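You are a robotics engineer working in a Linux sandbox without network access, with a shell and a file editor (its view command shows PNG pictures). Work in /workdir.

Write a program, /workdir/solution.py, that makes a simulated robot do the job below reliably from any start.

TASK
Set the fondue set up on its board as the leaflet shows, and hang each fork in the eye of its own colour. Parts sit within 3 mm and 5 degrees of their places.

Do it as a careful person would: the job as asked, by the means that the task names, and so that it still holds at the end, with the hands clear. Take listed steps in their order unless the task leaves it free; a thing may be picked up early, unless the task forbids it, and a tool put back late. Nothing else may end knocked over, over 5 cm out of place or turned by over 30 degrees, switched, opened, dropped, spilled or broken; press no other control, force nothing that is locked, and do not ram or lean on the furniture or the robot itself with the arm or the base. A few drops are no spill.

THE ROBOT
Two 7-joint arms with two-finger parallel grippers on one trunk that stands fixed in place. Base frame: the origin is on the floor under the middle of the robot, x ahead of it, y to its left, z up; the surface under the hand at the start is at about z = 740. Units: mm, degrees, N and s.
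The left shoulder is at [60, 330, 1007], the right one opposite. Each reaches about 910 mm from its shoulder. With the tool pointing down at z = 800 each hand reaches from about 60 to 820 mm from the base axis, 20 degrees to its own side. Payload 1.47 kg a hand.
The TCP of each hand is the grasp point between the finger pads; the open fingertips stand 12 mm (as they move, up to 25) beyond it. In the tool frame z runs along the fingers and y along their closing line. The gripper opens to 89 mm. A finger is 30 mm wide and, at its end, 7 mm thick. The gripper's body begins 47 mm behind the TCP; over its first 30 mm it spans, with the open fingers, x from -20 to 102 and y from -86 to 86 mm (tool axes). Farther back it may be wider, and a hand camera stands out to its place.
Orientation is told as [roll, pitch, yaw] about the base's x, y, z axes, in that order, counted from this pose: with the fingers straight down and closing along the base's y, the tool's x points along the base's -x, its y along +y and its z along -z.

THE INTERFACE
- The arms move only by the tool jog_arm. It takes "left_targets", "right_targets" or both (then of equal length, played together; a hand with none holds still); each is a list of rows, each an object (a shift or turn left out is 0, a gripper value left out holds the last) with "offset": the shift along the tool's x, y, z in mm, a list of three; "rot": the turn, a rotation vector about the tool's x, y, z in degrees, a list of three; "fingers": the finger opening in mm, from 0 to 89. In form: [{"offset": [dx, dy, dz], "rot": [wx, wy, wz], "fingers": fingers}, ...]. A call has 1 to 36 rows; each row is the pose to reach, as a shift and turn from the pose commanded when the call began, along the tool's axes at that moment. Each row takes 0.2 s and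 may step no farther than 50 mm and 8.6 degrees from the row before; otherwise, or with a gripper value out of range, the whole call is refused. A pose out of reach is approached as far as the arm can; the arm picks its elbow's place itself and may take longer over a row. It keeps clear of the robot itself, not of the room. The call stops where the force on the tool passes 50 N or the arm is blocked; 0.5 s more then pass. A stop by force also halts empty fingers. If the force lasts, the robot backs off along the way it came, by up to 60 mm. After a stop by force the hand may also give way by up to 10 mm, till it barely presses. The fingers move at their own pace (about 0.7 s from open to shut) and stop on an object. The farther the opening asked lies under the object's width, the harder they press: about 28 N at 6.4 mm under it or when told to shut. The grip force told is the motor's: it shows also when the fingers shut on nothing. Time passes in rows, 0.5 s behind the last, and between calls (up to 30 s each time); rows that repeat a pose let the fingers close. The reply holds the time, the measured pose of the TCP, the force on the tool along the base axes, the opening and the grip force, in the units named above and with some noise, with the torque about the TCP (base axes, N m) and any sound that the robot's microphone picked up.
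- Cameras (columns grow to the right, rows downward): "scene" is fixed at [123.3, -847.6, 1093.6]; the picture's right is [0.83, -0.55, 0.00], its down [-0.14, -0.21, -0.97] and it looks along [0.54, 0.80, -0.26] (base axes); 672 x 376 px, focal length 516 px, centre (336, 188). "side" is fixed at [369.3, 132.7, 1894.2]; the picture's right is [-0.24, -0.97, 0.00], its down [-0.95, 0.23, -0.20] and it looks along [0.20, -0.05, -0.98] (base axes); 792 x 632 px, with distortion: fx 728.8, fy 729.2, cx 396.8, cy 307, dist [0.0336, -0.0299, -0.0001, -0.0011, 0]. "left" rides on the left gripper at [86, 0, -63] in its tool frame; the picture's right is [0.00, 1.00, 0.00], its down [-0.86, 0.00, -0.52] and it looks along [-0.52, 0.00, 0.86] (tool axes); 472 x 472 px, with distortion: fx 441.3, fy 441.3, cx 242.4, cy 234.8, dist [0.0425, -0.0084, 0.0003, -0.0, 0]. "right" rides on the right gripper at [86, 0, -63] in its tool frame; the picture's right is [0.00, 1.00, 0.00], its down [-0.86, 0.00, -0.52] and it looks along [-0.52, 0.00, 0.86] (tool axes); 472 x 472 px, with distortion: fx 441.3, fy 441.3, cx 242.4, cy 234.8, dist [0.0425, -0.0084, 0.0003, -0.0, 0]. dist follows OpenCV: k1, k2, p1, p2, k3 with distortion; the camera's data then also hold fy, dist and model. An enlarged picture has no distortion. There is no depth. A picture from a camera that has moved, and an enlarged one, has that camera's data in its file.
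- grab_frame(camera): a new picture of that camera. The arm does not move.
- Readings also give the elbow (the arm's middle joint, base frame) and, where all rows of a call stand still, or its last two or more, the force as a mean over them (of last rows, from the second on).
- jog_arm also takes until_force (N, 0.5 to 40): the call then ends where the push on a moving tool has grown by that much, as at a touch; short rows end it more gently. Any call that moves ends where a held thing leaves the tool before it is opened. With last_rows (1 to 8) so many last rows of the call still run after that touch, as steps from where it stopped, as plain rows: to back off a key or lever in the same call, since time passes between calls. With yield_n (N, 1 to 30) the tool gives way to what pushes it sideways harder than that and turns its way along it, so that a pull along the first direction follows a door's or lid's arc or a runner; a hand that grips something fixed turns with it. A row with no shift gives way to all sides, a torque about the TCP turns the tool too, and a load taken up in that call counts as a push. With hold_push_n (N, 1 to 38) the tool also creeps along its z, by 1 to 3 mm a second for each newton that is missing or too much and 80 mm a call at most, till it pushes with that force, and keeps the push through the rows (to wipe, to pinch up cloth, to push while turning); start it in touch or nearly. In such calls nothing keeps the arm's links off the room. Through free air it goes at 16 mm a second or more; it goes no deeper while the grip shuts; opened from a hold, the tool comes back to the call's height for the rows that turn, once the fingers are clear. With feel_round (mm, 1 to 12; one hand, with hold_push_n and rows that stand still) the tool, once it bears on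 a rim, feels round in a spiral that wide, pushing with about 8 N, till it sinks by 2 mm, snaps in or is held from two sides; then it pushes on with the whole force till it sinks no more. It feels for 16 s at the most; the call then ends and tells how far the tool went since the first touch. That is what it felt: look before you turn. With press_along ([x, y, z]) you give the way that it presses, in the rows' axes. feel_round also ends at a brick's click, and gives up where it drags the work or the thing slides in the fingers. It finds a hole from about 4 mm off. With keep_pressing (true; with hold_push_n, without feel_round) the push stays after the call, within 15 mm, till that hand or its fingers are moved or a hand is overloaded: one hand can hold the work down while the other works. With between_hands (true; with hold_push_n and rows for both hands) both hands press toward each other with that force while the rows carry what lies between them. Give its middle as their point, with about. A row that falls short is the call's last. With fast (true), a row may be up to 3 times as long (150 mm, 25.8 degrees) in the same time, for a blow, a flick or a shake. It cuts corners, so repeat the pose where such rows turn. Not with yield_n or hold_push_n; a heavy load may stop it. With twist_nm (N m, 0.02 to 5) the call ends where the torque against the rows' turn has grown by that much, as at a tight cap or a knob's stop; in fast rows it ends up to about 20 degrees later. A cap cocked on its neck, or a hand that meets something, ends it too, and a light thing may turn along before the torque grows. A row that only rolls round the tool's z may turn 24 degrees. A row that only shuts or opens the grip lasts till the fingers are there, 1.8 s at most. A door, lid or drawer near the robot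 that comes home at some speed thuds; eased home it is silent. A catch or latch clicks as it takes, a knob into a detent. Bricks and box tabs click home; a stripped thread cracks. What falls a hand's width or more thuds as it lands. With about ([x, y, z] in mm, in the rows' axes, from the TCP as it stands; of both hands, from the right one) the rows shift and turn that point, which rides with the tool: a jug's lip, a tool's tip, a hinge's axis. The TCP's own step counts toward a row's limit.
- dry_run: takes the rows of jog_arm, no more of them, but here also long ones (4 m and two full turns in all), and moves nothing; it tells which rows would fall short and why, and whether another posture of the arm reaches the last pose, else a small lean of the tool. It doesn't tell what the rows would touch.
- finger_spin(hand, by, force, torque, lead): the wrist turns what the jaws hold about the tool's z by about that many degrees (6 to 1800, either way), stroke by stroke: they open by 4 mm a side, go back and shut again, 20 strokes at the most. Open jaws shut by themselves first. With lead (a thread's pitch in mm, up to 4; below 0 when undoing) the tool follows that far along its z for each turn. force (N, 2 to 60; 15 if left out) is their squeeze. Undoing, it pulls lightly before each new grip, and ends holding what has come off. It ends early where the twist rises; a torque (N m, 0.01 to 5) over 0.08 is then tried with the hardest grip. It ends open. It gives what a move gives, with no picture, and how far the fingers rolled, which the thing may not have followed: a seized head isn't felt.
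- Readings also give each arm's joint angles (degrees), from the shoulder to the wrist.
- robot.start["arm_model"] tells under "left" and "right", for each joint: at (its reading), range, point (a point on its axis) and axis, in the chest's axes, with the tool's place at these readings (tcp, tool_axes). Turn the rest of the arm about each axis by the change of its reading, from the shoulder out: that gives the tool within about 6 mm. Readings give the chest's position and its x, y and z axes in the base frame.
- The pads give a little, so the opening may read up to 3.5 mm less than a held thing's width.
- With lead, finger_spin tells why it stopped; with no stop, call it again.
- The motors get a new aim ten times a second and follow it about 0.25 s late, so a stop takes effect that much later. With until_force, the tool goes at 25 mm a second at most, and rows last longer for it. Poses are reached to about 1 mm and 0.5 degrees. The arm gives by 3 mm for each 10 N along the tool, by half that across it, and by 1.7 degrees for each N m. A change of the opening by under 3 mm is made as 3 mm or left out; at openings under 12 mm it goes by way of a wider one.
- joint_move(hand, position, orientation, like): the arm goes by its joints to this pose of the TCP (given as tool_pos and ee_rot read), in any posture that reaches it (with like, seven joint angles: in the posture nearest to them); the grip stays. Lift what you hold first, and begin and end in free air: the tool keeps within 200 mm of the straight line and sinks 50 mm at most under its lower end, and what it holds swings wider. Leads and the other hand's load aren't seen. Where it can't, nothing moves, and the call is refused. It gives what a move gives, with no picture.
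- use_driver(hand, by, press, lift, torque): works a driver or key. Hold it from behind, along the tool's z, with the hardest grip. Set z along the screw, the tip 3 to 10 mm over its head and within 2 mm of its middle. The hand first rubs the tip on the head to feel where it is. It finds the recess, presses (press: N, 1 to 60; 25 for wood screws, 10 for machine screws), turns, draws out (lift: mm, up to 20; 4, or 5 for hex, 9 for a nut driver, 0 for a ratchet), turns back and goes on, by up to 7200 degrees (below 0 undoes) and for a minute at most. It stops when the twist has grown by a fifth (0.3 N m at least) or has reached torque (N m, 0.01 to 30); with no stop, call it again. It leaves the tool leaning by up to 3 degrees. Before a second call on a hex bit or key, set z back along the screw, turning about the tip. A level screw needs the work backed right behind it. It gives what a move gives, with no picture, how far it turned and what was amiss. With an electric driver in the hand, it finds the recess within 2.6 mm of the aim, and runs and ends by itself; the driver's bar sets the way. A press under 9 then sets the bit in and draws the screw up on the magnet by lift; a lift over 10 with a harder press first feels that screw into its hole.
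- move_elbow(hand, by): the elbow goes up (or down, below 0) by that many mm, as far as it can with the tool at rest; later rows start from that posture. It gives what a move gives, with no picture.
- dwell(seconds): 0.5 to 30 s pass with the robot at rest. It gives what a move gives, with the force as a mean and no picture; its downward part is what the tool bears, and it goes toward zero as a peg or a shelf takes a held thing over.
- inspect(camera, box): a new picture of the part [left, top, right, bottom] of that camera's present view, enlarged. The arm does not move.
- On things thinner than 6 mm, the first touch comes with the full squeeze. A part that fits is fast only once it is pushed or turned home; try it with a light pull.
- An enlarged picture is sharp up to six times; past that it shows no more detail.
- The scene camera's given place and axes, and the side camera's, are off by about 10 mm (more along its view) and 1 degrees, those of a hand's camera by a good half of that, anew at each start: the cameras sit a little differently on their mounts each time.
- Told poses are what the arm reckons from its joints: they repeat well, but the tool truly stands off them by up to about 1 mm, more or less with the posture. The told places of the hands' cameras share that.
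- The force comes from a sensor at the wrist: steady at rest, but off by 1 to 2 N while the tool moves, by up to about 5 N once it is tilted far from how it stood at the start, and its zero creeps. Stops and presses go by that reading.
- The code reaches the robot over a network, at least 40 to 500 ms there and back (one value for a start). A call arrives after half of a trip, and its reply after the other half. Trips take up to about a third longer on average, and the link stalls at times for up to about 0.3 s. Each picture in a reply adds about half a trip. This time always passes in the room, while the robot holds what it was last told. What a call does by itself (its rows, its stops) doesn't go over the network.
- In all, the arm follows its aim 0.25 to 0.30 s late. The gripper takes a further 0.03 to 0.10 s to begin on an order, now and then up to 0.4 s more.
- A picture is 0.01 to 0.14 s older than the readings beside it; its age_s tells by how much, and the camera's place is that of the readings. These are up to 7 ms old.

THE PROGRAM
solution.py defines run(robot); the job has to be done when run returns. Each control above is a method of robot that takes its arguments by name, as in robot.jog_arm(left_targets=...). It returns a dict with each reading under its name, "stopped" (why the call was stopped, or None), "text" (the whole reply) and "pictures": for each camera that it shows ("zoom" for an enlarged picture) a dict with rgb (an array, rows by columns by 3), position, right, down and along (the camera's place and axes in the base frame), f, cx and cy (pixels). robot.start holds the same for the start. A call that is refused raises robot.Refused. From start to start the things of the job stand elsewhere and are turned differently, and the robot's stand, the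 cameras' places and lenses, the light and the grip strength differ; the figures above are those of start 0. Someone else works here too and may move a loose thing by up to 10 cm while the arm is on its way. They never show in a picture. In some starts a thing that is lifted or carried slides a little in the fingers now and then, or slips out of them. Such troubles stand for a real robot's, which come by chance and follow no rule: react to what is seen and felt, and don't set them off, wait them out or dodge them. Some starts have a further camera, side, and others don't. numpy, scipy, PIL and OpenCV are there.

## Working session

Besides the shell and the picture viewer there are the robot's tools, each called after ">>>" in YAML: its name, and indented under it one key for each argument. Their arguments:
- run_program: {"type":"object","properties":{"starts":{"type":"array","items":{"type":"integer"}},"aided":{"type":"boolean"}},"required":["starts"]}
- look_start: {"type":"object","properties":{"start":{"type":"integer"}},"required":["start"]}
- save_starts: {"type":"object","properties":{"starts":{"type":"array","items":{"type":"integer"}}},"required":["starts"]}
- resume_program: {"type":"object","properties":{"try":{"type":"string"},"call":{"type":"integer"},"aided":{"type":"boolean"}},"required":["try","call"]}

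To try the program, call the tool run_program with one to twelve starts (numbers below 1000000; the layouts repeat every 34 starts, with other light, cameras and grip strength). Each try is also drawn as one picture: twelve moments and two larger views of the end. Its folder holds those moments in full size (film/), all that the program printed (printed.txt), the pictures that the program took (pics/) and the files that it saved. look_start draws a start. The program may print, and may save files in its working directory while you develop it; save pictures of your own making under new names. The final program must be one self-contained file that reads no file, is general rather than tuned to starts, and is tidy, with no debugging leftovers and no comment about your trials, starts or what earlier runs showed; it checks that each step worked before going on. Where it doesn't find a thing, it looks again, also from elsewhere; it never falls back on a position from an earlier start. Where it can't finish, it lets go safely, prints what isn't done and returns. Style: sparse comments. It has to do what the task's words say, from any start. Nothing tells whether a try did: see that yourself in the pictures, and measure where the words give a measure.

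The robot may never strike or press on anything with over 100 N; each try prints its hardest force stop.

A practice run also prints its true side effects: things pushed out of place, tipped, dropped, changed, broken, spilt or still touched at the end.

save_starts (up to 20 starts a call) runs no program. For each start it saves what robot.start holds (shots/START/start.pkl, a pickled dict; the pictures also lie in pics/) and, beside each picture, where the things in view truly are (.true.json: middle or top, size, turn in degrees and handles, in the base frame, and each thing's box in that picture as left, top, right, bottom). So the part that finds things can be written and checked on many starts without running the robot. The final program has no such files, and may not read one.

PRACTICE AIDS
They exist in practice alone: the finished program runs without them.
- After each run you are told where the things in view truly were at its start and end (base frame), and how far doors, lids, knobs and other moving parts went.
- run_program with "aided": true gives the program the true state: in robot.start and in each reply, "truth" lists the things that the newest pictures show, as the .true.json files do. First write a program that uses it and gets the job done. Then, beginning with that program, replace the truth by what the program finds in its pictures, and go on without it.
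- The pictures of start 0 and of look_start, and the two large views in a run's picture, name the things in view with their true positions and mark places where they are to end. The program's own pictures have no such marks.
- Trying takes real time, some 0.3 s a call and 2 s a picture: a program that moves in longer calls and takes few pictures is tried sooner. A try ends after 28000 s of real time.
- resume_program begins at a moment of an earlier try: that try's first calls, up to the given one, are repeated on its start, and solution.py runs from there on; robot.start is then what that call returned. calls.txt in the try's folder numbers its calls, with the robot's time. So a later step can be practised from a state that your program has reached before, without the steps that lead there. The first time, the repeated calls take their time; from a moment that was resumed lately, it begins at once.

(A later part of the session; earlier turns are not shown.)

>>> run_program:
  starts: [201,202,203,204,205,206]

```text
start 201: the program ran to its end; ended at 939 s after 462 calls; force stops 0; side effects: none; picture: runs/035_start201/film.png
truly, at the start (base frame, mm): fondue board middle [667.0, 39.0, 812.0], turned -87.0 degrees; stove leg middle [708.0, -215.0, 785.0], turned -95.0 degrees; stove leg middle [705.0, -254.0, 785.0], turned -95.0 degrees; stove leg middle [701.0, -294.0, 785.0], turned -95.0 degrees; burner bowl middle [454.0, 48.0, 753.0], turned -6.0 degrees; fuel tin middle [477.0, 143.0, 756.0], turned -20.0 degrees; burner cover middle [494.0, -69.0, 747.0], turned -105.0 degrees; burner snuffer middle [734.0, -373.0, 752.0], turned -60.0 degrees; stove ring middle [508.0, 292.0, 756.0], turned -78.0 degrees; fondue pot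 middle [707.0, 518.0, 775.0], turned 142.0 degrees; splash guard middle [699.0, 294.0, 753.0], turned -90.0 degrees; red fondue fork middle [517.0, -275.0, 761.0], turned -79.0 degrees; yellow fondue fork middle [499.0, -175.0, 761.0], turned -79.0 degrees; green fondue fork middle [530.0, -342.0, 761.0], turned -79.0 degrees; blue fondue fork middle [511.0, -242.0, 761.0], turned -79.0 degrees; white fondue fork middle [505.0, -209.0, 761.0], turned -79.0 degrees
truly, at the end (base frame, mm): fondue board middle [667.0, 39.0, 812.0], turned -87.0 degrees; stove leg middle [630.0, 154.0, 800.0], turned -6.0 degrees; stove leg middle [635.0, 46.0, 800.0], turned -99.0 degrees; stove leg middle [725.0, 104.0, 800.0], turned -66.0 degrees; burner bowl middle [664.0, 101.0, 773.0], turned 9.0 degrees; fuel tin middle [664.0, 100.0, 780.0], turned -17.0 degrees; burner cover middle [664.0, 101.0, 793.0], turned -113.0 degrees; burner snuffer middle [664.0, 101.0, 806.0], turned 39.0 degrees; stove ring middle [673.0, 102.0, 834.0], turned -87.0 degrees; fondue pot middle [632.0, 99.0, 864.0], turned -87.0 degrees; splash guard middle [665.0, 101.0, 901.0], turned -108.0 degrees; red fondue fork middle [673.0, -96.0, 862.0], turned 126.0 degrees; yellow fondue fork middle [703.0, -77.0, 862.0], turned 127.0 degrees; green fondue fork middle [701.0, -42.0, 862.0], turned 99.0 degrees; blue fondue fork middle [670.0, -24.0, 862.0], turned 132.0 degrees; white fondue fork middle [640.0, -43.0, 862.0], turned 116.0 degrees
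The fondue set is up.

start 202: the program ran to its end; ended at 786 s after 428 calls; force stops 0; side effects: none; picture: runs/035_start202/film.png
truly, at the start (base frame, mm): fondue board middle [535.0, 0.0, 812.0], turned -90.0 degrees; stove leg middle [670.0, -203.0, 785.0], turned -109.0 degrees; stove leg middle [657.0, -241.0, 785.0], turned -109.0 degrees; stove leg middle [644.0, -279.0, 785.0], turned -109.0 degrees; burner bowl middle [387.0, -96.0, 753.0], turned -65.0 degrees; fuel tin middle [321.0, 2.0, 756.0], turned -125.0 degrees; burner cover middle [303.0, -231.0, 747.0], turned -38.0 degrees; burner snuffer middle [413.0, -502.0, 752.0], turned 27.0 degrees; stove ring middle [394.0, 263.0, 756.0], turned -113.0 degrees; fondue pot middle [642.0, 436.0, 775.0], turned 100.0 degrees; splash guard middle [598.0, 260.0, 753.0], turned -83.0 degrees; red fondue fork middle [462.0, -333.0, 761.0], turned -97.0 degrees; yellow fondue fork middle [474.0, -232.0, 761.0], turned -97.0 degrees; green fondue fork middle [454.0, -401.0, 761.0], turned -97.0 degrees; blue fondue fork middle [466.0, -300.0, 761.0], turned -97.0 degrees; white fondue fork middle [470.0, -266.0, 761.0], turned -97.0 degrees
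truly, at the end (base frame, mm): fondue board middle [535.0, 0.0, 812.0], turned -90.0 degrees; stove leg middle [596.0, 62.0, 800.0], turned -85.0 degrees; stove leg middle [503.0, 116.0, 800.0], turned -72.0 degrees; stove leg middle [504.0, 8.0, 800.0], turned -137.0 degrees; burner bowl middle [535.0, 62.0, 773.0], turned -66.0 degrees; fuel tin middle [535.0, 62.0, 780.0], turned -103.0 degrees; burner cover middle [535.0, 62.0, 793.0], turned -1.0 degrees; burner snuffer middle [535.0, 63.0, 806.0], turned 93.0 degrees; stove ring middle [544.0, 62.0, 834.0], turned -90.0 degrees; fondue pot middle [504.0, 61.0, 864.0], turned -90.0 degrees; splash guard middle [535.0, 62.0, 901.0], turned -105.0 degrees; red fondue fork middle [536.0, -137.0, 862.0], turned 113.0 degrees; yellow fondue fork middle [567.0, -118.0, 862.0], turned 128.0 degrees; green fondue fork middle [567.0, -83.0, 862.0], turned 101.0 degrees; blue fondue fork middle [535.0, -64.0, 862.0], turned 120.0 degrees; white fondue fork middle [504.0, -82.0, 862.0], turned 119.0 degrees
The fondue set is up.

start 203: the program ran to its end; ended at 876 s after 442 calls; force stops 0; side effects: none; picture: runs/035_start203/film.png
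truly, at the start (base frame, mm): fondue board middle [671.0, 44.0, 812.0], turned -93.0 degrees; stove leg middle [741.0, -190.0, 785.0], turned -90.0 degrees; stove leg middle [741.0, -230.0, 785.0], turned -90.0 degrees; stove leg middle [741.0, -270.0, 785.0], turned -90.0 degrees; burner bowl middle [512.0, 179.0, 753.0], turned -60.0 degrees; fuel tin middle [437.0, -253.0, 756.0], turned -127.0 degrees; burner cover middle [464.0, -26.0, 747.0], turned 69.0 degrees; burner snuffer middle [649.0, -411.0, 752.0], turned 4.0 degrees; stove ring middle [528.0, 337.0, 756.0], turned -89.0 degrees; fondue pot middle [704.0, 521.0, 775.0], turned -105.0 degrees; splash guard middle [756.0, 324.0, 753.0], turned -84.0 degrees; red fondue fork middle [590.0, -277.0, 761.0], turned -82.0 degrees; yellow fondue fork middle [577.0, -176.0, 761.0], turned -82.0 degrees; green fondue fork middle [599.0, -345.0, 761.0], turned -82.0 degrees; blue fondue fork middle [586.0, -244.0, 761.0], turned -82.0 degrees; white fondue fork middle [581.0, -210.0, 761.0], turned -82.0 degrees
truly, at the end (base frame, mm): fondue board middle [671.0, 44.0, 812.0], turned -93.0 degrees; stove leg middle [644.0, 161.0, 800.0], turned -61.0 degrees; stove leg middle [735.0, 103.0, 800.0], turned -65.0 degrees; stove leg middle [640.0, 54.0, 800.0], turned -121.0 degrees; burner bowl middle [674.0, 106.0, 773.0], turned -62.0 degrees; fuel tin middle [674.0, 105.0, 780.0], turned -90.0 degrees; burner cover middle [674.0, 105.0, 793.0], turned 90.0 degrees; burner snuffer middle [675.0, 106.0, 806.0], turned 47.0 degrees; stove ring middle [683.0, 106.0, 834.0], turned -92.0 degrees; fondue pot middle [642.0, 106.0, 865.0], turned -92.0 degrees; splash guard middle [674.0, 106.0, 902.0],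 turned -103.0 degrees; red fondue fork middle [665.0, -92.0, 862.0], turned 111.0 degrees; yellow fondue fork middle [696.0, -75.0, 862.0], turned 112.0 degrees; green fondue fork middle [698.0, -39.0, 862.0], turned 99.0 degrees; blue fondue fork middle [669.0, -20.0, 862.0], turned 117.0 degrees; white fondue fork middle [637.0, -37.0, 862.0], turned 117.0 degrees
The fondue set is up.

start 204: the program ran to its end; ended at 896 s after 479 calls; force stops 0; side effects: none; picture: runs/035_start204/film.png
truly, at the start (base frame, mm): fondue board middle [680.0, -10.0, 812.0], turned -87.0 degrees; stove leg middle [733.0, -222.0, 785.0], turned -72.0 degrees; stove leg middle [745.0, -260.0, 785.0], turned -72.0 degrees; stove leg middle [757.0, -298.0, 785.0], turned -72.0 degrees; burner bowl middle [453.0, 136.0, 753.0], turned -83.0 degrees; fuel tin middle [519.0, -90.0, 756.0], turned 99.0 degrees; burner cover middle [447.0, 3.0, 747.0], turned -14.0 degrees; burner snuffer middle [751.0, -472.0, 752.0], turned 34.0 degrees; stove ring middle [484.0, 261.0, 756.0], turned -94.0 degrees; fondue pot middle [589.0, 451.0, 775.0], turned -74.0 degrees; splash guard middle [694.0, 250.0, 753.0], turned -104.0 degrees; red fondue fork middle [531.0, -314.0, 761.0], turned -93.0 degrees; yellow fondue fork middle [537.0, -213.0, 761.0], turned -93.0 degrees; green fondue fork middle [528.0, -382.0, 761.0], turned -93.0 degrees; blue fondue fork middle [533.0, -280.0, 761.0], turned -93.0 degrees; white fondue fork middle [535.0, -247.0, 761.0], turned -93.0 degrees
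truly, at the end (base frame, mm): fondue board middle [680.0, -10.0, 812.0], turned -87.0 degrees; stove leg middle [643.0, 104.0, 800.0], turned -75.0 degrees; stove leg middle [649.0, -3.0, 800.0], turned -79.0 degrees; stove leg middle [739.0, 55.0, 800.0], turned -75.0 degrees; burner bowl middle [677.0, 52.0, 773.0], turned -77.0 degrees; fuel tin middle [677.0, 51.0, 780.0], turned 118.0 degrees; burner cover middle [677.0, 51.0, 793.0], turned 2.0 degrees; burner snuffer middle [678.0, 51.0, 806.0], turned 110.0 degrees; stove ring middle [687.0, 52.0, 834.0], turned -87.0 degrees; fondue pot middle [647.0, 50.0, 864.0], turned -86.0 degrees; splash guard middle [678.0, 51.0, 901.0], turned -121.0 degrees; red fondue fork middle [688.0, -148.0, 862.0], turned 106.0 degrees; yellow fondue fork middle [718.0, -127.0, 862.0], turned 122.0 degrees; green fondue fork middle [717.0, -91.0, 862.0], turned 125.0 degrees; blue fondue fork middle [684.0, -75.0, 862.0], turned 128.0 degrees; white fondue fork middle [654.0, -95.0, 862.0], turned 127.0 degrees
The fondue set is up.

start 205: the program ran to its end; ended at 986 s after 554 calls; force stops 0; side effects: none; picture: runs/035_start205/film.png
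truly, at the start (base frame, mm): fondue board middle [547.0, 43.0, 812.0], turned -92.0 degrees; stove leg middle [618.0, -180.0, 785.0], turned -63.0 degrees; stove leg middle [636.0, -216.0, 785.0], turned -63.0 degrees; stove leg middle [654.0, -252.0, 785.0], turned -63.0 degrees; burner bowl middle [338.0, 67.0, 753.0], turned 159.0 degrees; fuel tin middle [316.0, -130.0, 756.0], turned 5.0 degrees; burner cover middle [380.0, -40.0, 747.0], turned 74.0 degrees; burner snuffer middle [648.0, -346.0, 752.0], turned 32.0 degrees; stove ring middle [457.0, 346.0, 756.0], turned -77.0 degrees; fondue pot middle [575.0, 557.0, 775.0], turned -168.0 degrees; splash guard middle [677.0, 342.0, 753.0], turned -12.0 degrees; red fondue fork middle [451.0, -312.0, 761.0], turned -102.0 degrees; yellow fondue fork middle [473.0, -212.0, 761.0], turned -102.0 degrees; green fondue fork middle [437.0, -378.0, 761.0], turned -102.0 degrees; blue fondue fork middle [459.0, -279.0, 761.0], turned -102.0 degrees; white fondue fork middle [466.0, -245.0, 761.0], turned -102.0 degrees
truly, at the end (base frame, mm): fondue board middle [547.0, 43.0, 812.0], turned -92.0 degrees; stove leg middle [610.0, 103.0, 800.0], turned -40.0 degrees; stove leg middle [519.0, 159.0, 800.0], turned -27.0 degrees; stove leg middle [516.0, 52.0, 800.0], turned -60.0 degrees; burner bowl middle [549.0, 104.0, 773.0], turned 177.0 degrees; fuel tin middle [550.0, 104.0, 780.0], turned 41.0 degrees; burner cover middle [550.0, 104.0, 793.0], turned 39.0 degrees; burner snuffer middle [549.0, 105.0, 806.0], turned 75.0 degrees; stove ring middle [544.0, 114.0, 834.0], turned 28.0 degrees; fondue pot middle [518.0, 105.0, 864.0], turned -91.0 degrees; splash guard middle [550.0, 104.0, 901.0],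 turned -39.0 degrees; red fondue fork middle [544.0, -93.0, 862.0], turned 116.0 degrees; yellow fondue fork middle [576.0, -77.0, 862.0], turned 131.0 degrees; green fondue fork middle [577.0, -40.0, 862.0], turned 119.0 degrees; blue fondue fork middle [546.0, -21.0, 862.0], turned 108.0 degrees; white fondue fork middle [515.0, -39.0, 862.0], turned 123.0 degrees
The fondue set is up.

start 206: the program ran to its end; ended at 776 s after 437 calls; force stops 0; side effects: none; picture: runs/035_start206/film.png
truly, at the start (base frame, mm): fondue board middle [679.0, -60.0, 812.0], turned -87.0 degrees; stove leg middle [758.0, -285.0, 785.0], turned -94.0 degrees; stove leg middle [755.0, -325.0, 785.0], turned -94.0 degrees; stove leg middle [752.0, -365.0, 785.0], turned -94.0 degrees; burner bowl middle [400.0, -62.0, 753.0], turned 59.0 degrees; fuel tin middle [491.0, 8.0, 756.0], turned 99.0 degrees; burner cover middle [524.0, -126.0, 747.0], turned -2.0 degrees; burner snuffer middle [671.0, -505.0, 752.0], turned -142.0 degrees; stove ring middle [504.0, 207.0, 756.0], turned -54.0 degrees; fondue pot middle [688.0, 434.0, 775.0], turned 173.0 degrees; splash guard middle [683.0, 213.0, 753.0], turned -92.0 degrees; red fondue fork middle [523.0, -403.0, 761.0], turned -87.0 degrees; yellow fondue fork middle [518.0, -301.0, 761.0], turned -87.0 degrees; green fondue fork middle [526.0, -471.0, 761.0], turned -87.0 degrees; blue fondue fork middle [521.0, -369.0, 761.0], turned -87.0 degrees; white fondue fork middle [519.0, -335.0, 761.0], turned -87.0 degrees
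truly, at the end (base frame, mm): fondue board middle [679.0, -60.0, 812.0], turned -87.0 degrees; stove leg middle [648.0, -53.0, 800.0], turned -133.0 degrees; stove leg middle [642.0, 55.0, 800.0], turned -62.0 degrees; stove leg middle [738.0, 7.0, 800.0], turned -65.0 degrees; burner bowl middle [675.0, 1.0, 773.0], turned 80.0 degrees; fuel tin middle [676.0, 1.0, 780.0], turned 107.0 degrees; burner cover middle [676.0, 2.0, 793.0], turned -15.0 degrees; burner snuffer middle [676.0, 3.0, 806.0], turned -68.0 degrees; stove ring middle [685.0, 4.0, 834.0], turned -87.0 degrees; fondue pot middle [644.0, 2.0, 864.0], turned -89.0 degrees; splash guard middle [675.0, 2.0, 901.0], turned -110.0 degrees; red fondue fork middle [689.0, -196.0, 862.0], turned 87.0 degrees; yellow fondue fork middle [718.0, -177.0, 862.0], turned 118.0 degrees; green fondue fork middle [717.0, -140.0, 862.0], turned 91.0 degrees; blue fondue fork middle [682.0, -124.0, 862.0], turned 123.0 degrees; white fondue fork middle [655.0, -144.0, 862.0], turned 108.0 degrees
The fondue set is up.
```

View /workdir/runs/035_start205/film.png

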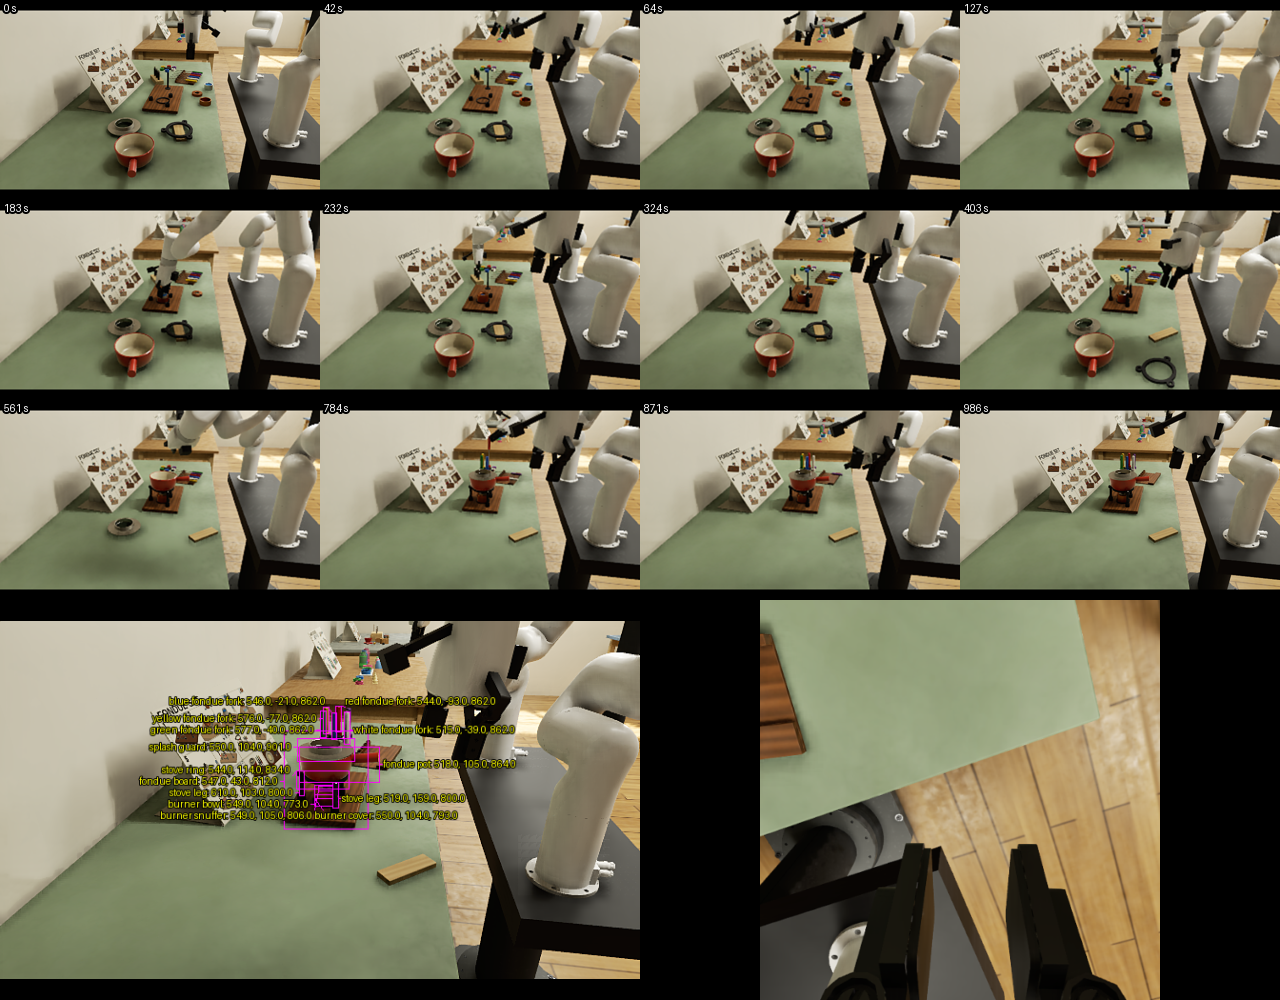

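```bash
cd /workdir; ls runs/035_start205/film runs/035_start205/pics | head -30; sed -n 1,12p runs/035_start205/calls.txt | cut -c1-260; tail -5 runs/035_start205/calls.txt | cut -c1-260
```

```text
runs/035_start205/film:
00_0s.png
01_42s.png
02_64s.png
03_127s.png
04_183s.png
05_232s.png
06_324s.png
07_403s.png
08_561s.png
09_784s.png
10_871s.png
11_986s.png

runs/035_start205/pics:
000_left.json
000_left.png
000_right.json
000_right.png
000_scene.json
000_scene.png
000_side.json
000_side.png
005_left.json
005_left.png
008_left.json
008_left.png
012_left.json
012_left.png
015_left.json
1 3.2 s joint_move
2 6.5 s joint_move
3 7.9 s jog_arm
4 8.0 s grab_frame
5 9.5 s joint_move
6 10.9 s jog_arm
7 11.0 s grab_frame
8 13.8 s joint_move
9 15.2 s jog_arm
10 15.3 s grab_frame
11 16.8 s joint_move
12 18.3 s jog_arm
536 978.0 s jog_arm
537 979.8 s jog_arm
538 979.9 s grab_frame
539 982.7 s joint_move
540 985.6 s joint_move
```

```bash
cd /workdir && awk '$2>335 && $2<480' runs/035_start205/calls.txt | tr '\n' ';' | cut -c1-3000; echo; ls runs/035_start205/pics/*.png | sed 's/.*\///' | tr '\n' ' '
```

```text
186 335.1 s jog_arm;187 336.2 s jog_arm;188 341.4 s jog_arm;189 343.4 s jog_arm;190 343.5 s grab_frame;191 345.4 s jog_arm;192 345.6 s grab_frame;193 347.2 s jog_arm;194 352.0 s jog_arm;195 353.0 s jog_arm;196 354.8 s jog_arm;197 355.0 s grab_frame;198 359.2 s joint_move;199 361.6 s joint_move;200 364.3 s joint_move;201 365.6 s jog_arm;202 366.8 s jog_arm;203 366.9 s grab_frame;204 369.0 s jog_arm;205 369.1 s grab_frame;206 370.5 s jog_arm;207 373.7 s jog_arm;208 375.1 s jog_arm;209 377.9 s jog_arm;210 380.6 s jog_arm;211 382.2 s dwell;212 384.5 s jog_arm;213 386.2 s joint_move;214 388.3 s joint_move;215 390.1 s jog_arm;216 396.9 s jog_arm;217 398.0 s jog_arm;218 401.6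 s jog_arm;219 403.4 s joint_move;220 404.8 s jog_arm;221 406.3 s jog_arm;222 406.4 s grab_frame;223 410.3 s joint_move;224 412.6 s joint_move;225 414.0 s jog_arm;226 414.1 s grab_frame;227 417.1 s joint_move;228 419.9 s joint_move;229 421.4 s jog_arm;230 421.5 s grab_frame;231 428.2 s joint_move;232 430.4 s joint_move;233 431.7 s jog_arm;234 432.9 s jog_arm;235 433.0 s grab_frame;236 435.1 s jog_arm;237 435.2 s grab_frame;238 436.8 s jog_arm;239 440.0 s jog_arm;240 441.0 s jog_arm;241 442.2 s jog_arm;242 443.8 s dwell;243 444.9 s jog_arm;244 448.1 s jog_arm;245 449.6 s joint_move;246 451.0 s jog_arm;247 452.5 s jog_arm;248 452.6 s grab_frame;249 456.9 s joint_move;250 458.3 s jog_arm;251 458.4 s grab_frame;252 460.8 s joint_move;253 462.9 s joint_move;254 464.3 s jog_arm;255 464.4 s grab_frame;256 470.5 s joint_move;257 473.7 s joint_move;258 475.1 s jog_arm;259 476.3 s jog_arm;260 476.4 s grab_frame;261 478.5 s jog_arm;262 478.6 s grab_frame;

000_left.png 000_right.png 000_scene.png 000_side.png 005_left.png 008_left.png 012_left.png 015_left.png 020_right.png 024_right.png 028_right.png 031_right.png 035_right.png 039_right.png 043_right.png 047_right.png 051_right.png 058_left.png 062_left.png 067_left.png 072_left.png 076_left.png 081_left.png 083_left.png 089_left.png 092_left.png 098_left.png 103_left.png 106_left.png 113_left.png 115_left.png 121_left.png 125_left.png 128_left.png 134_left.png 136_left.png 141_left.png 147_right.png 149_right.png 156_right.png 159_right.png 164_right.png 170_right.png 172_right.png 179_right.png 181_right.png 186_right.png 192_right.png 194_right.png 201_right.png 203_right.png 208_right.png 214_right.png 216_right.png 223_right.png 225_right.png 230_right.png 237_left.png 239_left.png 258_left.png 262_left.png 266_left.png 272_left.png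 274_left.png 286_left.png 289_left.png 293_left.png 299_left.png 301_left.png 308_left.png 310_left.png 316_left.png 320_left.png 322_left.png 329_left.png 331_left.png 336_right.png 347_left.png 350_left.png 355_left.png 357_left.png 364_left.png 366_left.png 371_left.png 379_right.png 381_right.png 390_right.png 391_zoom.png 393_right.png 394_zoom.png 401_right.png 406_right.png 408_right.png 414_right.png 415_zoom.png 417_right.png 418_zoom.png 426_right.png 430_right.png 432_right.png 445_right.png 446_zoom.png 448_right.png 449_zoom.png 457_right.png 461_right.png 463_right.png 471_right.png 472_zoom.png 474_right.png 475_zoom.png 483_right.png 487_right.png 489_right.png 497_right.png 498_zoom.png 500_right.png 501_zoom.png 509_right.png 513_right.png 515_right.png 526_right.png 531_right.png 537_right.png 542_right.png 544_right.png 568_right.png 572_right.png 577_right.png 582_right.png 584_right.png 592_right.png 593_zoom.png 595_right.png 596_zoom.png 604_right.png 
```

```bash
cd /workdir && python - <<'E'
from PIL import Image, ImageDraw
d='runs/035_start205/'
names=['pics/237_left.png','pics/239_left.png','pics/258_left.png','pics/262_left.png','pics/272_left.png','pics/274_left.png','pics/286_left.png','pics/299_left.png']
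M=Image.new('RGB',(1344,672+376))
for i,n in enumerate(names):
    im=Image.open(d+n).resize((336,336)); ImageDraw.Draw(im).text((4,4),n,fill='red'); M.paste(im,(336*(i%4),336*(i//4)))
for i,n in enumerate(['film/06_324s.png','film/07_403s.png']):
    M.paste(Image.open(d+n).resize((672,376)),(672*i,672))
M.save('dev/m.png')
E
```

```text
(no output)
```

View /workdir/dev/m.png

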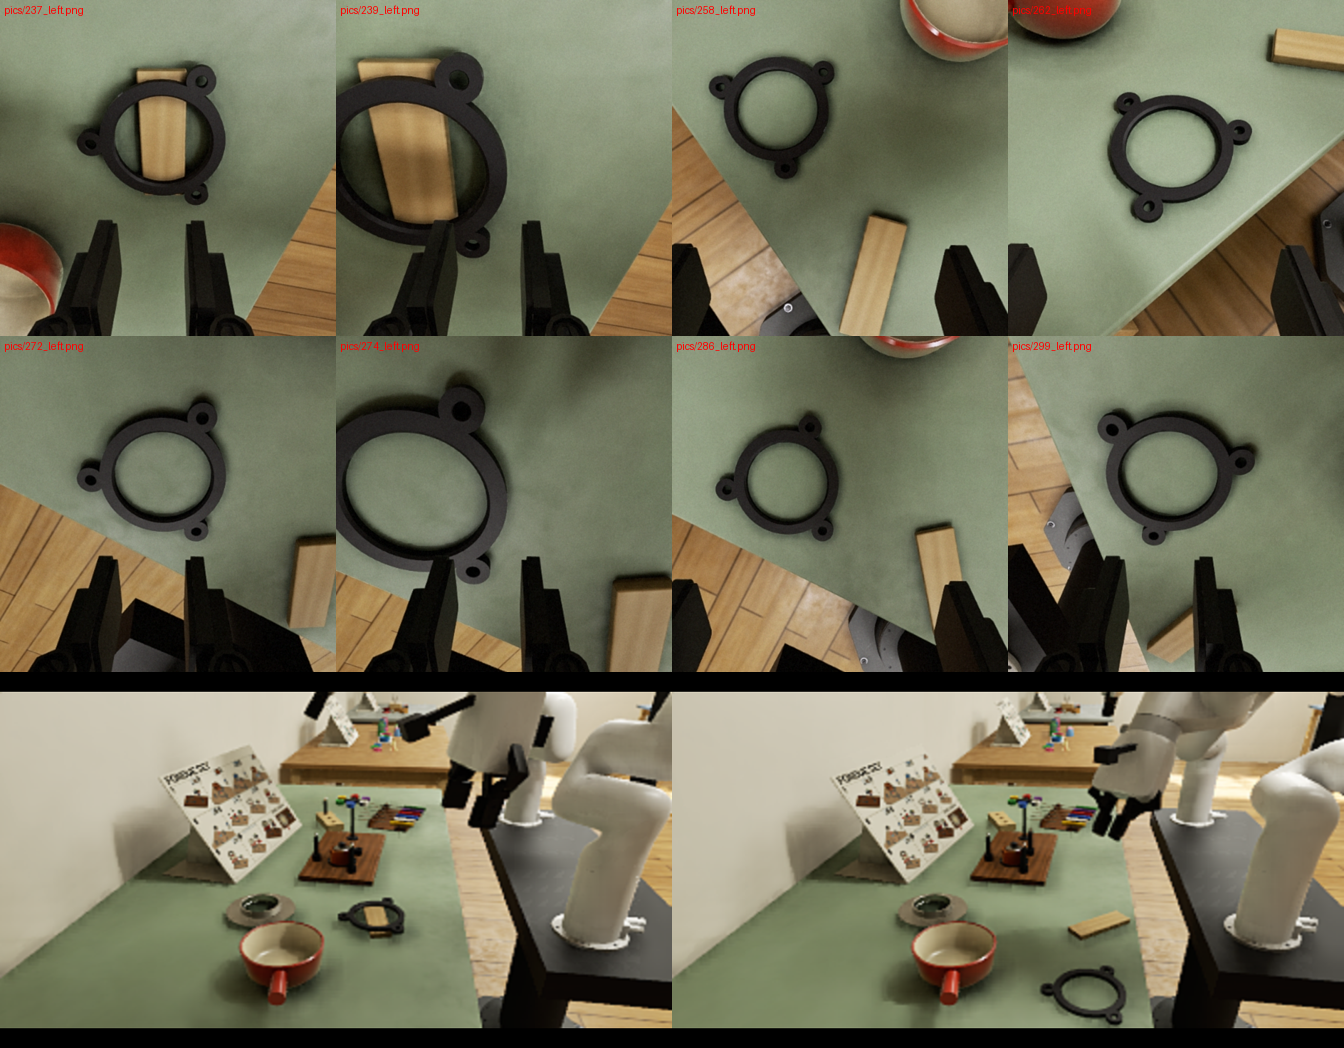

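```bash
cd /workdir && cp solution.py dev/final_v9.py && cat > solution.py <<'E'
from PIL import Image
def run(robot):
    s = robot.start
    print({k: v for k, v in s.items() if k.startswith("left_") or k in ("stopped", "time_s")})
    print(s.get("text"))
    for c in ("scene", "side", "left"):
        Image.fromarray(robot.grab_frame(camera=c)["pictures"][c]["rgb"]).save(f"look_{c}.png")
E
```

```text
(no output)
```

>>> resume_program:
  try: "035_start205"
  call: 211

```text
start 205: the program ran to its end; ended at 383 s after 3 calls; force stops 0; side effects: fo trivet is still touched; picture: runs/036_start205/film.png
truly, at the start (base frame, mm): fondue board middle [547.0, 43.0, 812.0], turned -92.0 degrees; stove leg middle [618.0, -180.0, 785.0], turned -63.0 degrees; stove leg middle [636.0, -216.0, 785.0], turned -63.0 degrees; stove leg middle [654.0, -252.0, 785.0], turned -63.0 degrees; burner bowl middle [338.0, 67.0, 753.0], turned 159.0 degrees; fuel tin middle [316.0, -130.0, 756.0], turned 5.0 degrees; burner cover middle [380.0, -40.0, 747.0], turned 74.0 degrees; burner snuffer middle [648.0, -346.0, 752.0], turned 32.0 degrees; stove ring middle [457.0, 346.0, 756.0], turned -77.0 degrees; fondue pot middle [575.0, 557.0, 775.0], turned -168.0 degrees; splash guard middle [677.0, 342.0, 753.0], turned -12.0 degrees; red fondue fork middle [451.0, -312.0, 761.0], turned -102.0 degrees; yellow fondue fork middle [473.0, -212.0, 761.0], turned -102.0 degrees; green fondue fork middle [437.0, -378.0, 761.0], turned -102.0 degrees; blue fondue fork middle [459.0, -279.0, 761.0], turned -102.0 degrees; white fondue fork middle [466.0, -245.0, 761.0], turned -102.0 degrees
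truly, at the end (base frame, mm): fondue board middle [547.0, 43.0, 812.0], turned -92.0 degrees; stove leg middle [611.0, 103.0, 800.0], turned -40.0 degrees; stove leg middle [520.0, 159.0, 800.0], turned -27.0 degrees; stove leg middle [516.0, 52.0, 800.0], turned -60.0 degrees; burner bowl middle [549.0, 104.0, 773.0], turned 177.0 degrees; burner cover middle [550.0, 104.0, 793.0], turned 39.0 degrees; burner snuffer middle [549.0, 105.0, 806.0], turned 75.0 degrees; stove ring middle [462.0, 225.0, 805.0], turned -87.0 degrees; fondue pot middle [575.0, 557.0, 775.0], turned -168.0 degrees; splash guard middle [677.0, 342.0, 753.0], turned -12.0 degrees; red fondue fork middle [451.0, -312.0, 761.0], turned -102.0 degrees; yellow fondue fork middle [473.0, -212.0, 761.0], turned -102.0 degrees; green fondue fork middle [437.0, -378.0, 761.0], turned -102.0 degrees; blue fondue fork middle [459.0, -279.0, 761.0], turned -102.0 degrees; white fondue fork middle [466.0, -245.0, 761.0], turned -102.0 degrees; purple fondue fork middle [444.0, -345.0, 761.0], turned -102.0 degrees
{'stopped': None, 'time_s': 382.2, 'left_tool_pos': [465.2, 191.4, 882.0], 'left_ee_rot': [0.1, -0.1, 93.6], 'left_contact_force': [-0.2, 0.4, -1.8], 'left_mean force': [-0.08, 0.37, -1.89], 'left_moment': [-0.14, -0.04, 0.01], 'left_finger_gap': 8.0, 'left_finger_force': 28.0, 'left_joint angles': [2.7, -1.2, 16.1, 133.2, 0.3, 48.0, -67.8], 'left_elbow': [104.0, 313.1, 1301.1]}
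time_s: 382.2
left_tool_pos: [465.2, 191.4, 882.0]
left_ee_rot: [0.1, -0.1, 93.6]
left_contact_force: [-0.2, 0.4, -1.8]
left_mean force: [-0.08, 0.37, -1.89]
left_moment: [-0.14, -0.04, 0.01]
left_finger_gap: 8.0
left_finger_force: 28.0
left_joint angles: [2.7, -1.2, 16.1, 133.2, 0.3, 48.0, -67.8]
left_elbow: [104.0, 313.1, 1301.1]
right_tool_pos: [330.7, -559.6, 1080.7]
right_ee_rot: [0.1, 10.0, 159.9]
right_contact_force: [0.0, 0.1, -0.4]
right_mean force: [0.06, 0.06, -0.33]
right_moment: [-0.01, -0.01, -0.01]
right_finger_gap: 21.9
right_finger_force: 0.0
right_joint angles: [-39.1, -31.9, -2.7, 130.1, 2.2, 72.5, -21.9]
right_elbow: [-27.2, -262.0, 1283.1]
chest position: [-0.1, 0.0, 1007.1]
chest axes: [[1.0, 0.0, 0.0], [0.0, 1.0, 0.0], [0.0, 0.0, 1.0]]
```

>>> resume_program:
  try: "035_start205"
  call: 216

```text
start 205: the program ran to its end; ended at 398 s after 3 calls; force stops 0; side effects: fo trivet is still touched; picture: runs/037_start205/film.png
truly, at the start (base frame, mm): fondue board middle [547.0, 43.0, 812.0], turned -92.0 degrees; stove leg middle [618.0, -180.0, 785.0], turned -63.0 degrees; stove leg middle [636.0, -216.0, 785.0], turned -63.0 degrees; stove leg middle [654.0, -252.0, 785.0], turned -63.0 degrees; burner bowl middle [338.0, 67.0, 753.0], turned 159.0 degrees; fuel tin middle [316.0, -130.0, 756.0], turned 5.0 degrees; burner cover middle [380.0, -40.0, 747.0], turned 74.0 degrees; burner snuffer middle [648.0, -346.0, 752.0], turned 32.0 degrees; stove ring middle [457.0, 346.0, 756.0], turned -77.0 degrees; fondue pot middle [575.0, 557.0, 775.0], turned -168.0 degrees; splash guard middle [677.0, 342.0, 753.0], turned -12.0 degrees; red fondue fork middle [451.0, -312.0, 761.0], turned -102.0 degrees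; yellow fondue fork middle [473.0, -212.0, 761.0], turned -102.0 degrees; green fondue fork middle [437.0, -378.0, 761.0], turned -102.0 degrees; blue fondue fork middle [459.0, -279.0, 761.0], turned -102.0 degrees; white fondue fork middle [466.0, -245.0, 761.0], turned -102.0 degrees
truly, at the end (base frame, mm): fondue board middle [547.0, 43.0, 812.0], turned -92.0 degrees; stove leg middle [611.0, 103.0, 800.0], turned -40.0 degrees; stove leg middle [520.0, 159.0, 800.0], turned -27.0 degrees; stove leg middle [516.0, 52.0, 800.0], turned -60.0 degrees; burner bowl middle [549.0, 104.0, 773.0], turned 177.0 degrees; burner cover middle [550.0, 104.0, 793.0], turned 39.0 degrees; burner snuffer middle [549.0, 105.0, 806.0], turned 75.0 degrees; stove ring middle [371.0, 559.0, 748.0], turned 26.0 degrees; fondue pot middle [575.0, 557.0, 775.0], turned -168.0 degrees; splash guard middle [677.0, 342.0, 753.0], turned -12.0 degrees; red fondue fork middle [451.0, -312.0, 761.0], turned -102.0 degrees; yellow fondue fork middle [473.0, -212.0, 761.0], turned -102.0 degrees; green fondue fork middle [437.0, -378.0, 761.0], turned -102.0 degrees; blue fondue fork middle [459.0, -279.0, 761.0], turned -102.0 degrees; white fondue fork middle [466.0, -245.0, 761.0], turned -102.0 degrees; purple fondue fork middle [444.0, -345.0, 761.0], turned -102.0 degrees
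{'stopped': None, 'time_s': 396.9, 'left_tool_pos': [399.7, 483.0, 766.1], 'left_ee_rot': [-50.6, 0.2, 179.8], 'left_contact_force': [-2.8, -1.1, 0.5], 'left_mean force': [-2.76, -1.22, 0.77], 'left_moment': [0.36, -0.29, -0.23], 'left_finger_gap': 9.2, 'left_finger_force': 28.0, 'left_joint angles': [1.8, 14.9, -3.1, 146.6, -76.4, 51.8, 66.5], 'left_elbow': [186.0, 329.1, 1277.1]}
time_s: 396.9
left_tool_pos: [399.7, 483.0, 766.1]
left_ee_rot: [-50.6, 0.2, 179.8]
left_contact_force: [-2.8, -1.1, 0.5]
left_mean force: [-2.76, -1.22, 0.77]
left_moment: [0.36, -0.29, -0.23]
left_finger_gap: 9.2
left_finger_force: 28.0
left_joint angles: [1.8, 14.9, -3.1, 146.6, -76.4, 51.8, 66.5]
left_elbow: [186.0, 329.1, 1277.1]
right_tool_pos: [330.6, -559.7, 1080.7]
right_ee_rot: [0.1, 10.0, 159.9]
right_contact_force: [-0.2, -0.1, -0.3]
right_mean force: [-0.19, -0.25, -0.37]
right_moment: [0.02, -0.04, -0.01]
right_finger_gap: 21.9
right_finger_force: 0.0
right_joint angles: [-39.1, -31.9, -2.7, 130.1, 2.2, 72.5, -21.9]
right_elbow: [-27.2, -262.0, 1283.1]
left joints allow a turn about the tool's z of: [240.0, -110.0]
chest position: [-0.1, 0.0, 1007.1]
chest axes: [[1.0, 0.0, 0.0], [0.0, 1.0, 0.0], [0.0, 0.0, 1.0]]
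```

```bash
cd /workdir && cp dev/final_v9.py solution.py && ls runs/036_start205 runs/036_start205/pics && python - <<'E'
from PIL import Image, ImageDraw
M=Image.new('RGB',(1400,1130))
for j,r in enumerate(['036','037']):
    d=f'runs/{r}_start205/'
    M.paste(Image.open(d+'look_scene.png'),(700*j,0))
    M.paste(Image.open(d+'look_side.png').resize((700,560)),(700*j,380))
    M.paste(Image.open(d+'look_left.png').resize((190,190)),(700*j,940))
M.save('dev/m.png')
E
```

```text
runs/036_start205:
calls.txt
film
film.png
look_left.png
look_scene.png
look_side.png
pics
printed.txt
solution.py

runs/036_start205/pics:
248_scene.json
248_scene.png
249_side.json
249_side.png
250_left.json
250_left.png
```

View /workdir/dev/m.png

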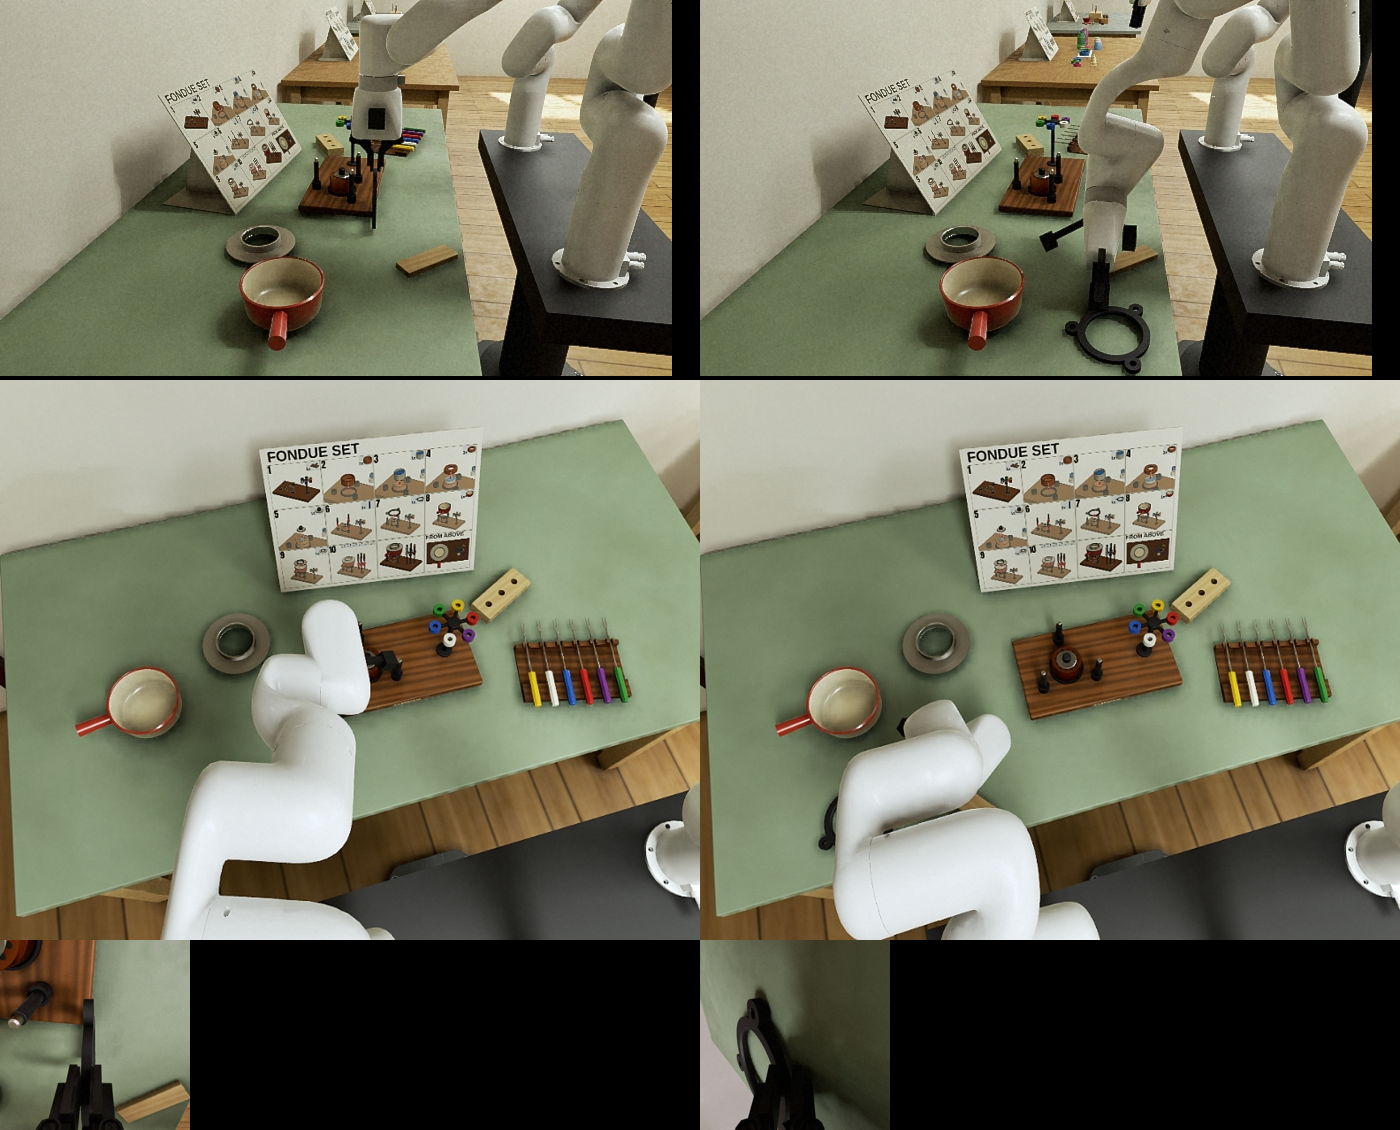

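```bash
cd /workdir && cat > solution.py <<'E'
from PIL import Image
def run(robot):
    s = robot.start
    print({k: v for k, v in s.items() if k in ("left_tool_pos", "left_ee_rot", "left_finger_gap", "left_contact_force", "left_moment", "stopped", "time_s")})
    for c in ("scene", "left"):
        Image.fromarray(robot.grab_frame(camera=c)["pictures"][c]["rgb"]).save(f"look_{c}.png")
E
```

```text
(no output)
```

>>> resume_program:
  try: "035_start205"
  call: 209

```text
start 205: the program ran to its end; ended at 378 s after 2 calls; force stops 0; side effects: fo trivet is still touched; picture: runs/038_start205/film.png
truly, at the start (base frame, mm): fondue board middle [547.0, 43.0, 812.0], turned -92.0 degrees; stove leg middle [618.0, -180.0, 785.0], turned -63.0 degrees; stove leg middle [636.0, -216.0, 785.0], turned -63.0 degrees; stove leg middle [654.0, -252.0, 785.0], turned -63.0 degrees; burner bowl middle [338.0, 67.0, 753.0], turned 159.0 degrees; fuel tin middle [316.0, -130.0, 756.0], turned 5.0 degrees; burner cover middle [380.0, -40.0, 747.0], turned 74.0 degrees; burner snuffer middle [648.0, -346.0, 752.0], turned 32.0 degrees; stove ring middle [457.0, 346.0, 756.0], turned -77.0 degrees; fondue pot middle [575.0, 557.0, 775.0], turned -168.0 degrees; splash guard middle [677.0, 342.0, 753.0], turned -12.0 degrees; red fondue fork middle [451.0, -312.0, 761.0], turned -102.0 degrees; yellow fondue fork middle [473.0, -212.0, 761.0], turned -102.0 degrees; green fondue fork middle [437.0, -378.0, 761.0], turned -102.0 degrees; blue fondue fork middle [459.0, -279.0, 761.0], turned -102.0 degrees; white fondue fork middle [466.0, -245.0, 761.0], turned -102.0 degrees
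truly, at the end (base frame, mm): fondue board middle [547.0, 43.0, 812.0], turned -92.0 degrees; stove leg middle [611.0, 103.0, 800.0], turned -40.0 degrees; stove leg middle [520.0, 159.0, 800.0], turned -27.0 degrees; stove leg middle [516.0, 52.0, 800.0], turned -60.0 degrees; burner bowl middle [549.0, 104.0, 773.0], turned 177.0 degrees; fuel tin middle [550.0, 104.0, 780.0], turned 41.0 degrees; burner cover middle [550.0, 104.0, 793.0], turned 39.0 degrees; burner snuffer middle [549.0, 105.0, 806.0], turned 75.0 degrees; stove ring middle [478.0, 289.0, 769.0], turned -81.0 degrees; fondue pot middle [575.0, 557.0, 775.0], turned -168.0 degrees; splash guard middle [677.0, 342.0, 753.0], turned -12.0 degrees; red fondue fork middle [451.0, -312.0, 761.0], turned -102.0 degrees; yellow fondue fork middle [473.0, -212.0, 761.0], turned -102.0 degrees; green fondue fork middle [437.0, -378.0, 761.0], turned -102.0 degrees; blue fondue fork middle [459.0, -279.0, 761.0], turned -102.0 degrees; white fondue fork middle [466.0, -245.0, 761.0], turned -102.0 degrees
{'stopped': None, 'time_s': 377.9, 'left_tool_pos': [427.5, 276.9, 813.3], 'left_ee_rot': [0.2, -0.4, 99.0], 'left_contact_force': [-0.4, 0.3, -0.6], 'left_moment': [-0.08, -0.05, 0.01], 'left_finger_gap': 15.1}
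```

```bash
cd /workdir && cp dev/final_v9.py solution.py && python - <<'E'
from PIL import Image, ImageDraw
M=Image.new('RGB',(1344,752))
d='runs/038_start205/'
M.paste(Image.open(d+'look_scene.png'),(0,0))
M.paste(Image.open(d+'look_left.png').resize((376,376)),(672,0))
M.paste(Image.open('runs/036_start205/look_scene.png'),(0,376))
M.paste(Image.open('runs/036_start205/look_left.png').resize((376,376)),(672,376))
M.save('dev/m.png')
E
```

```text
(no output)
```

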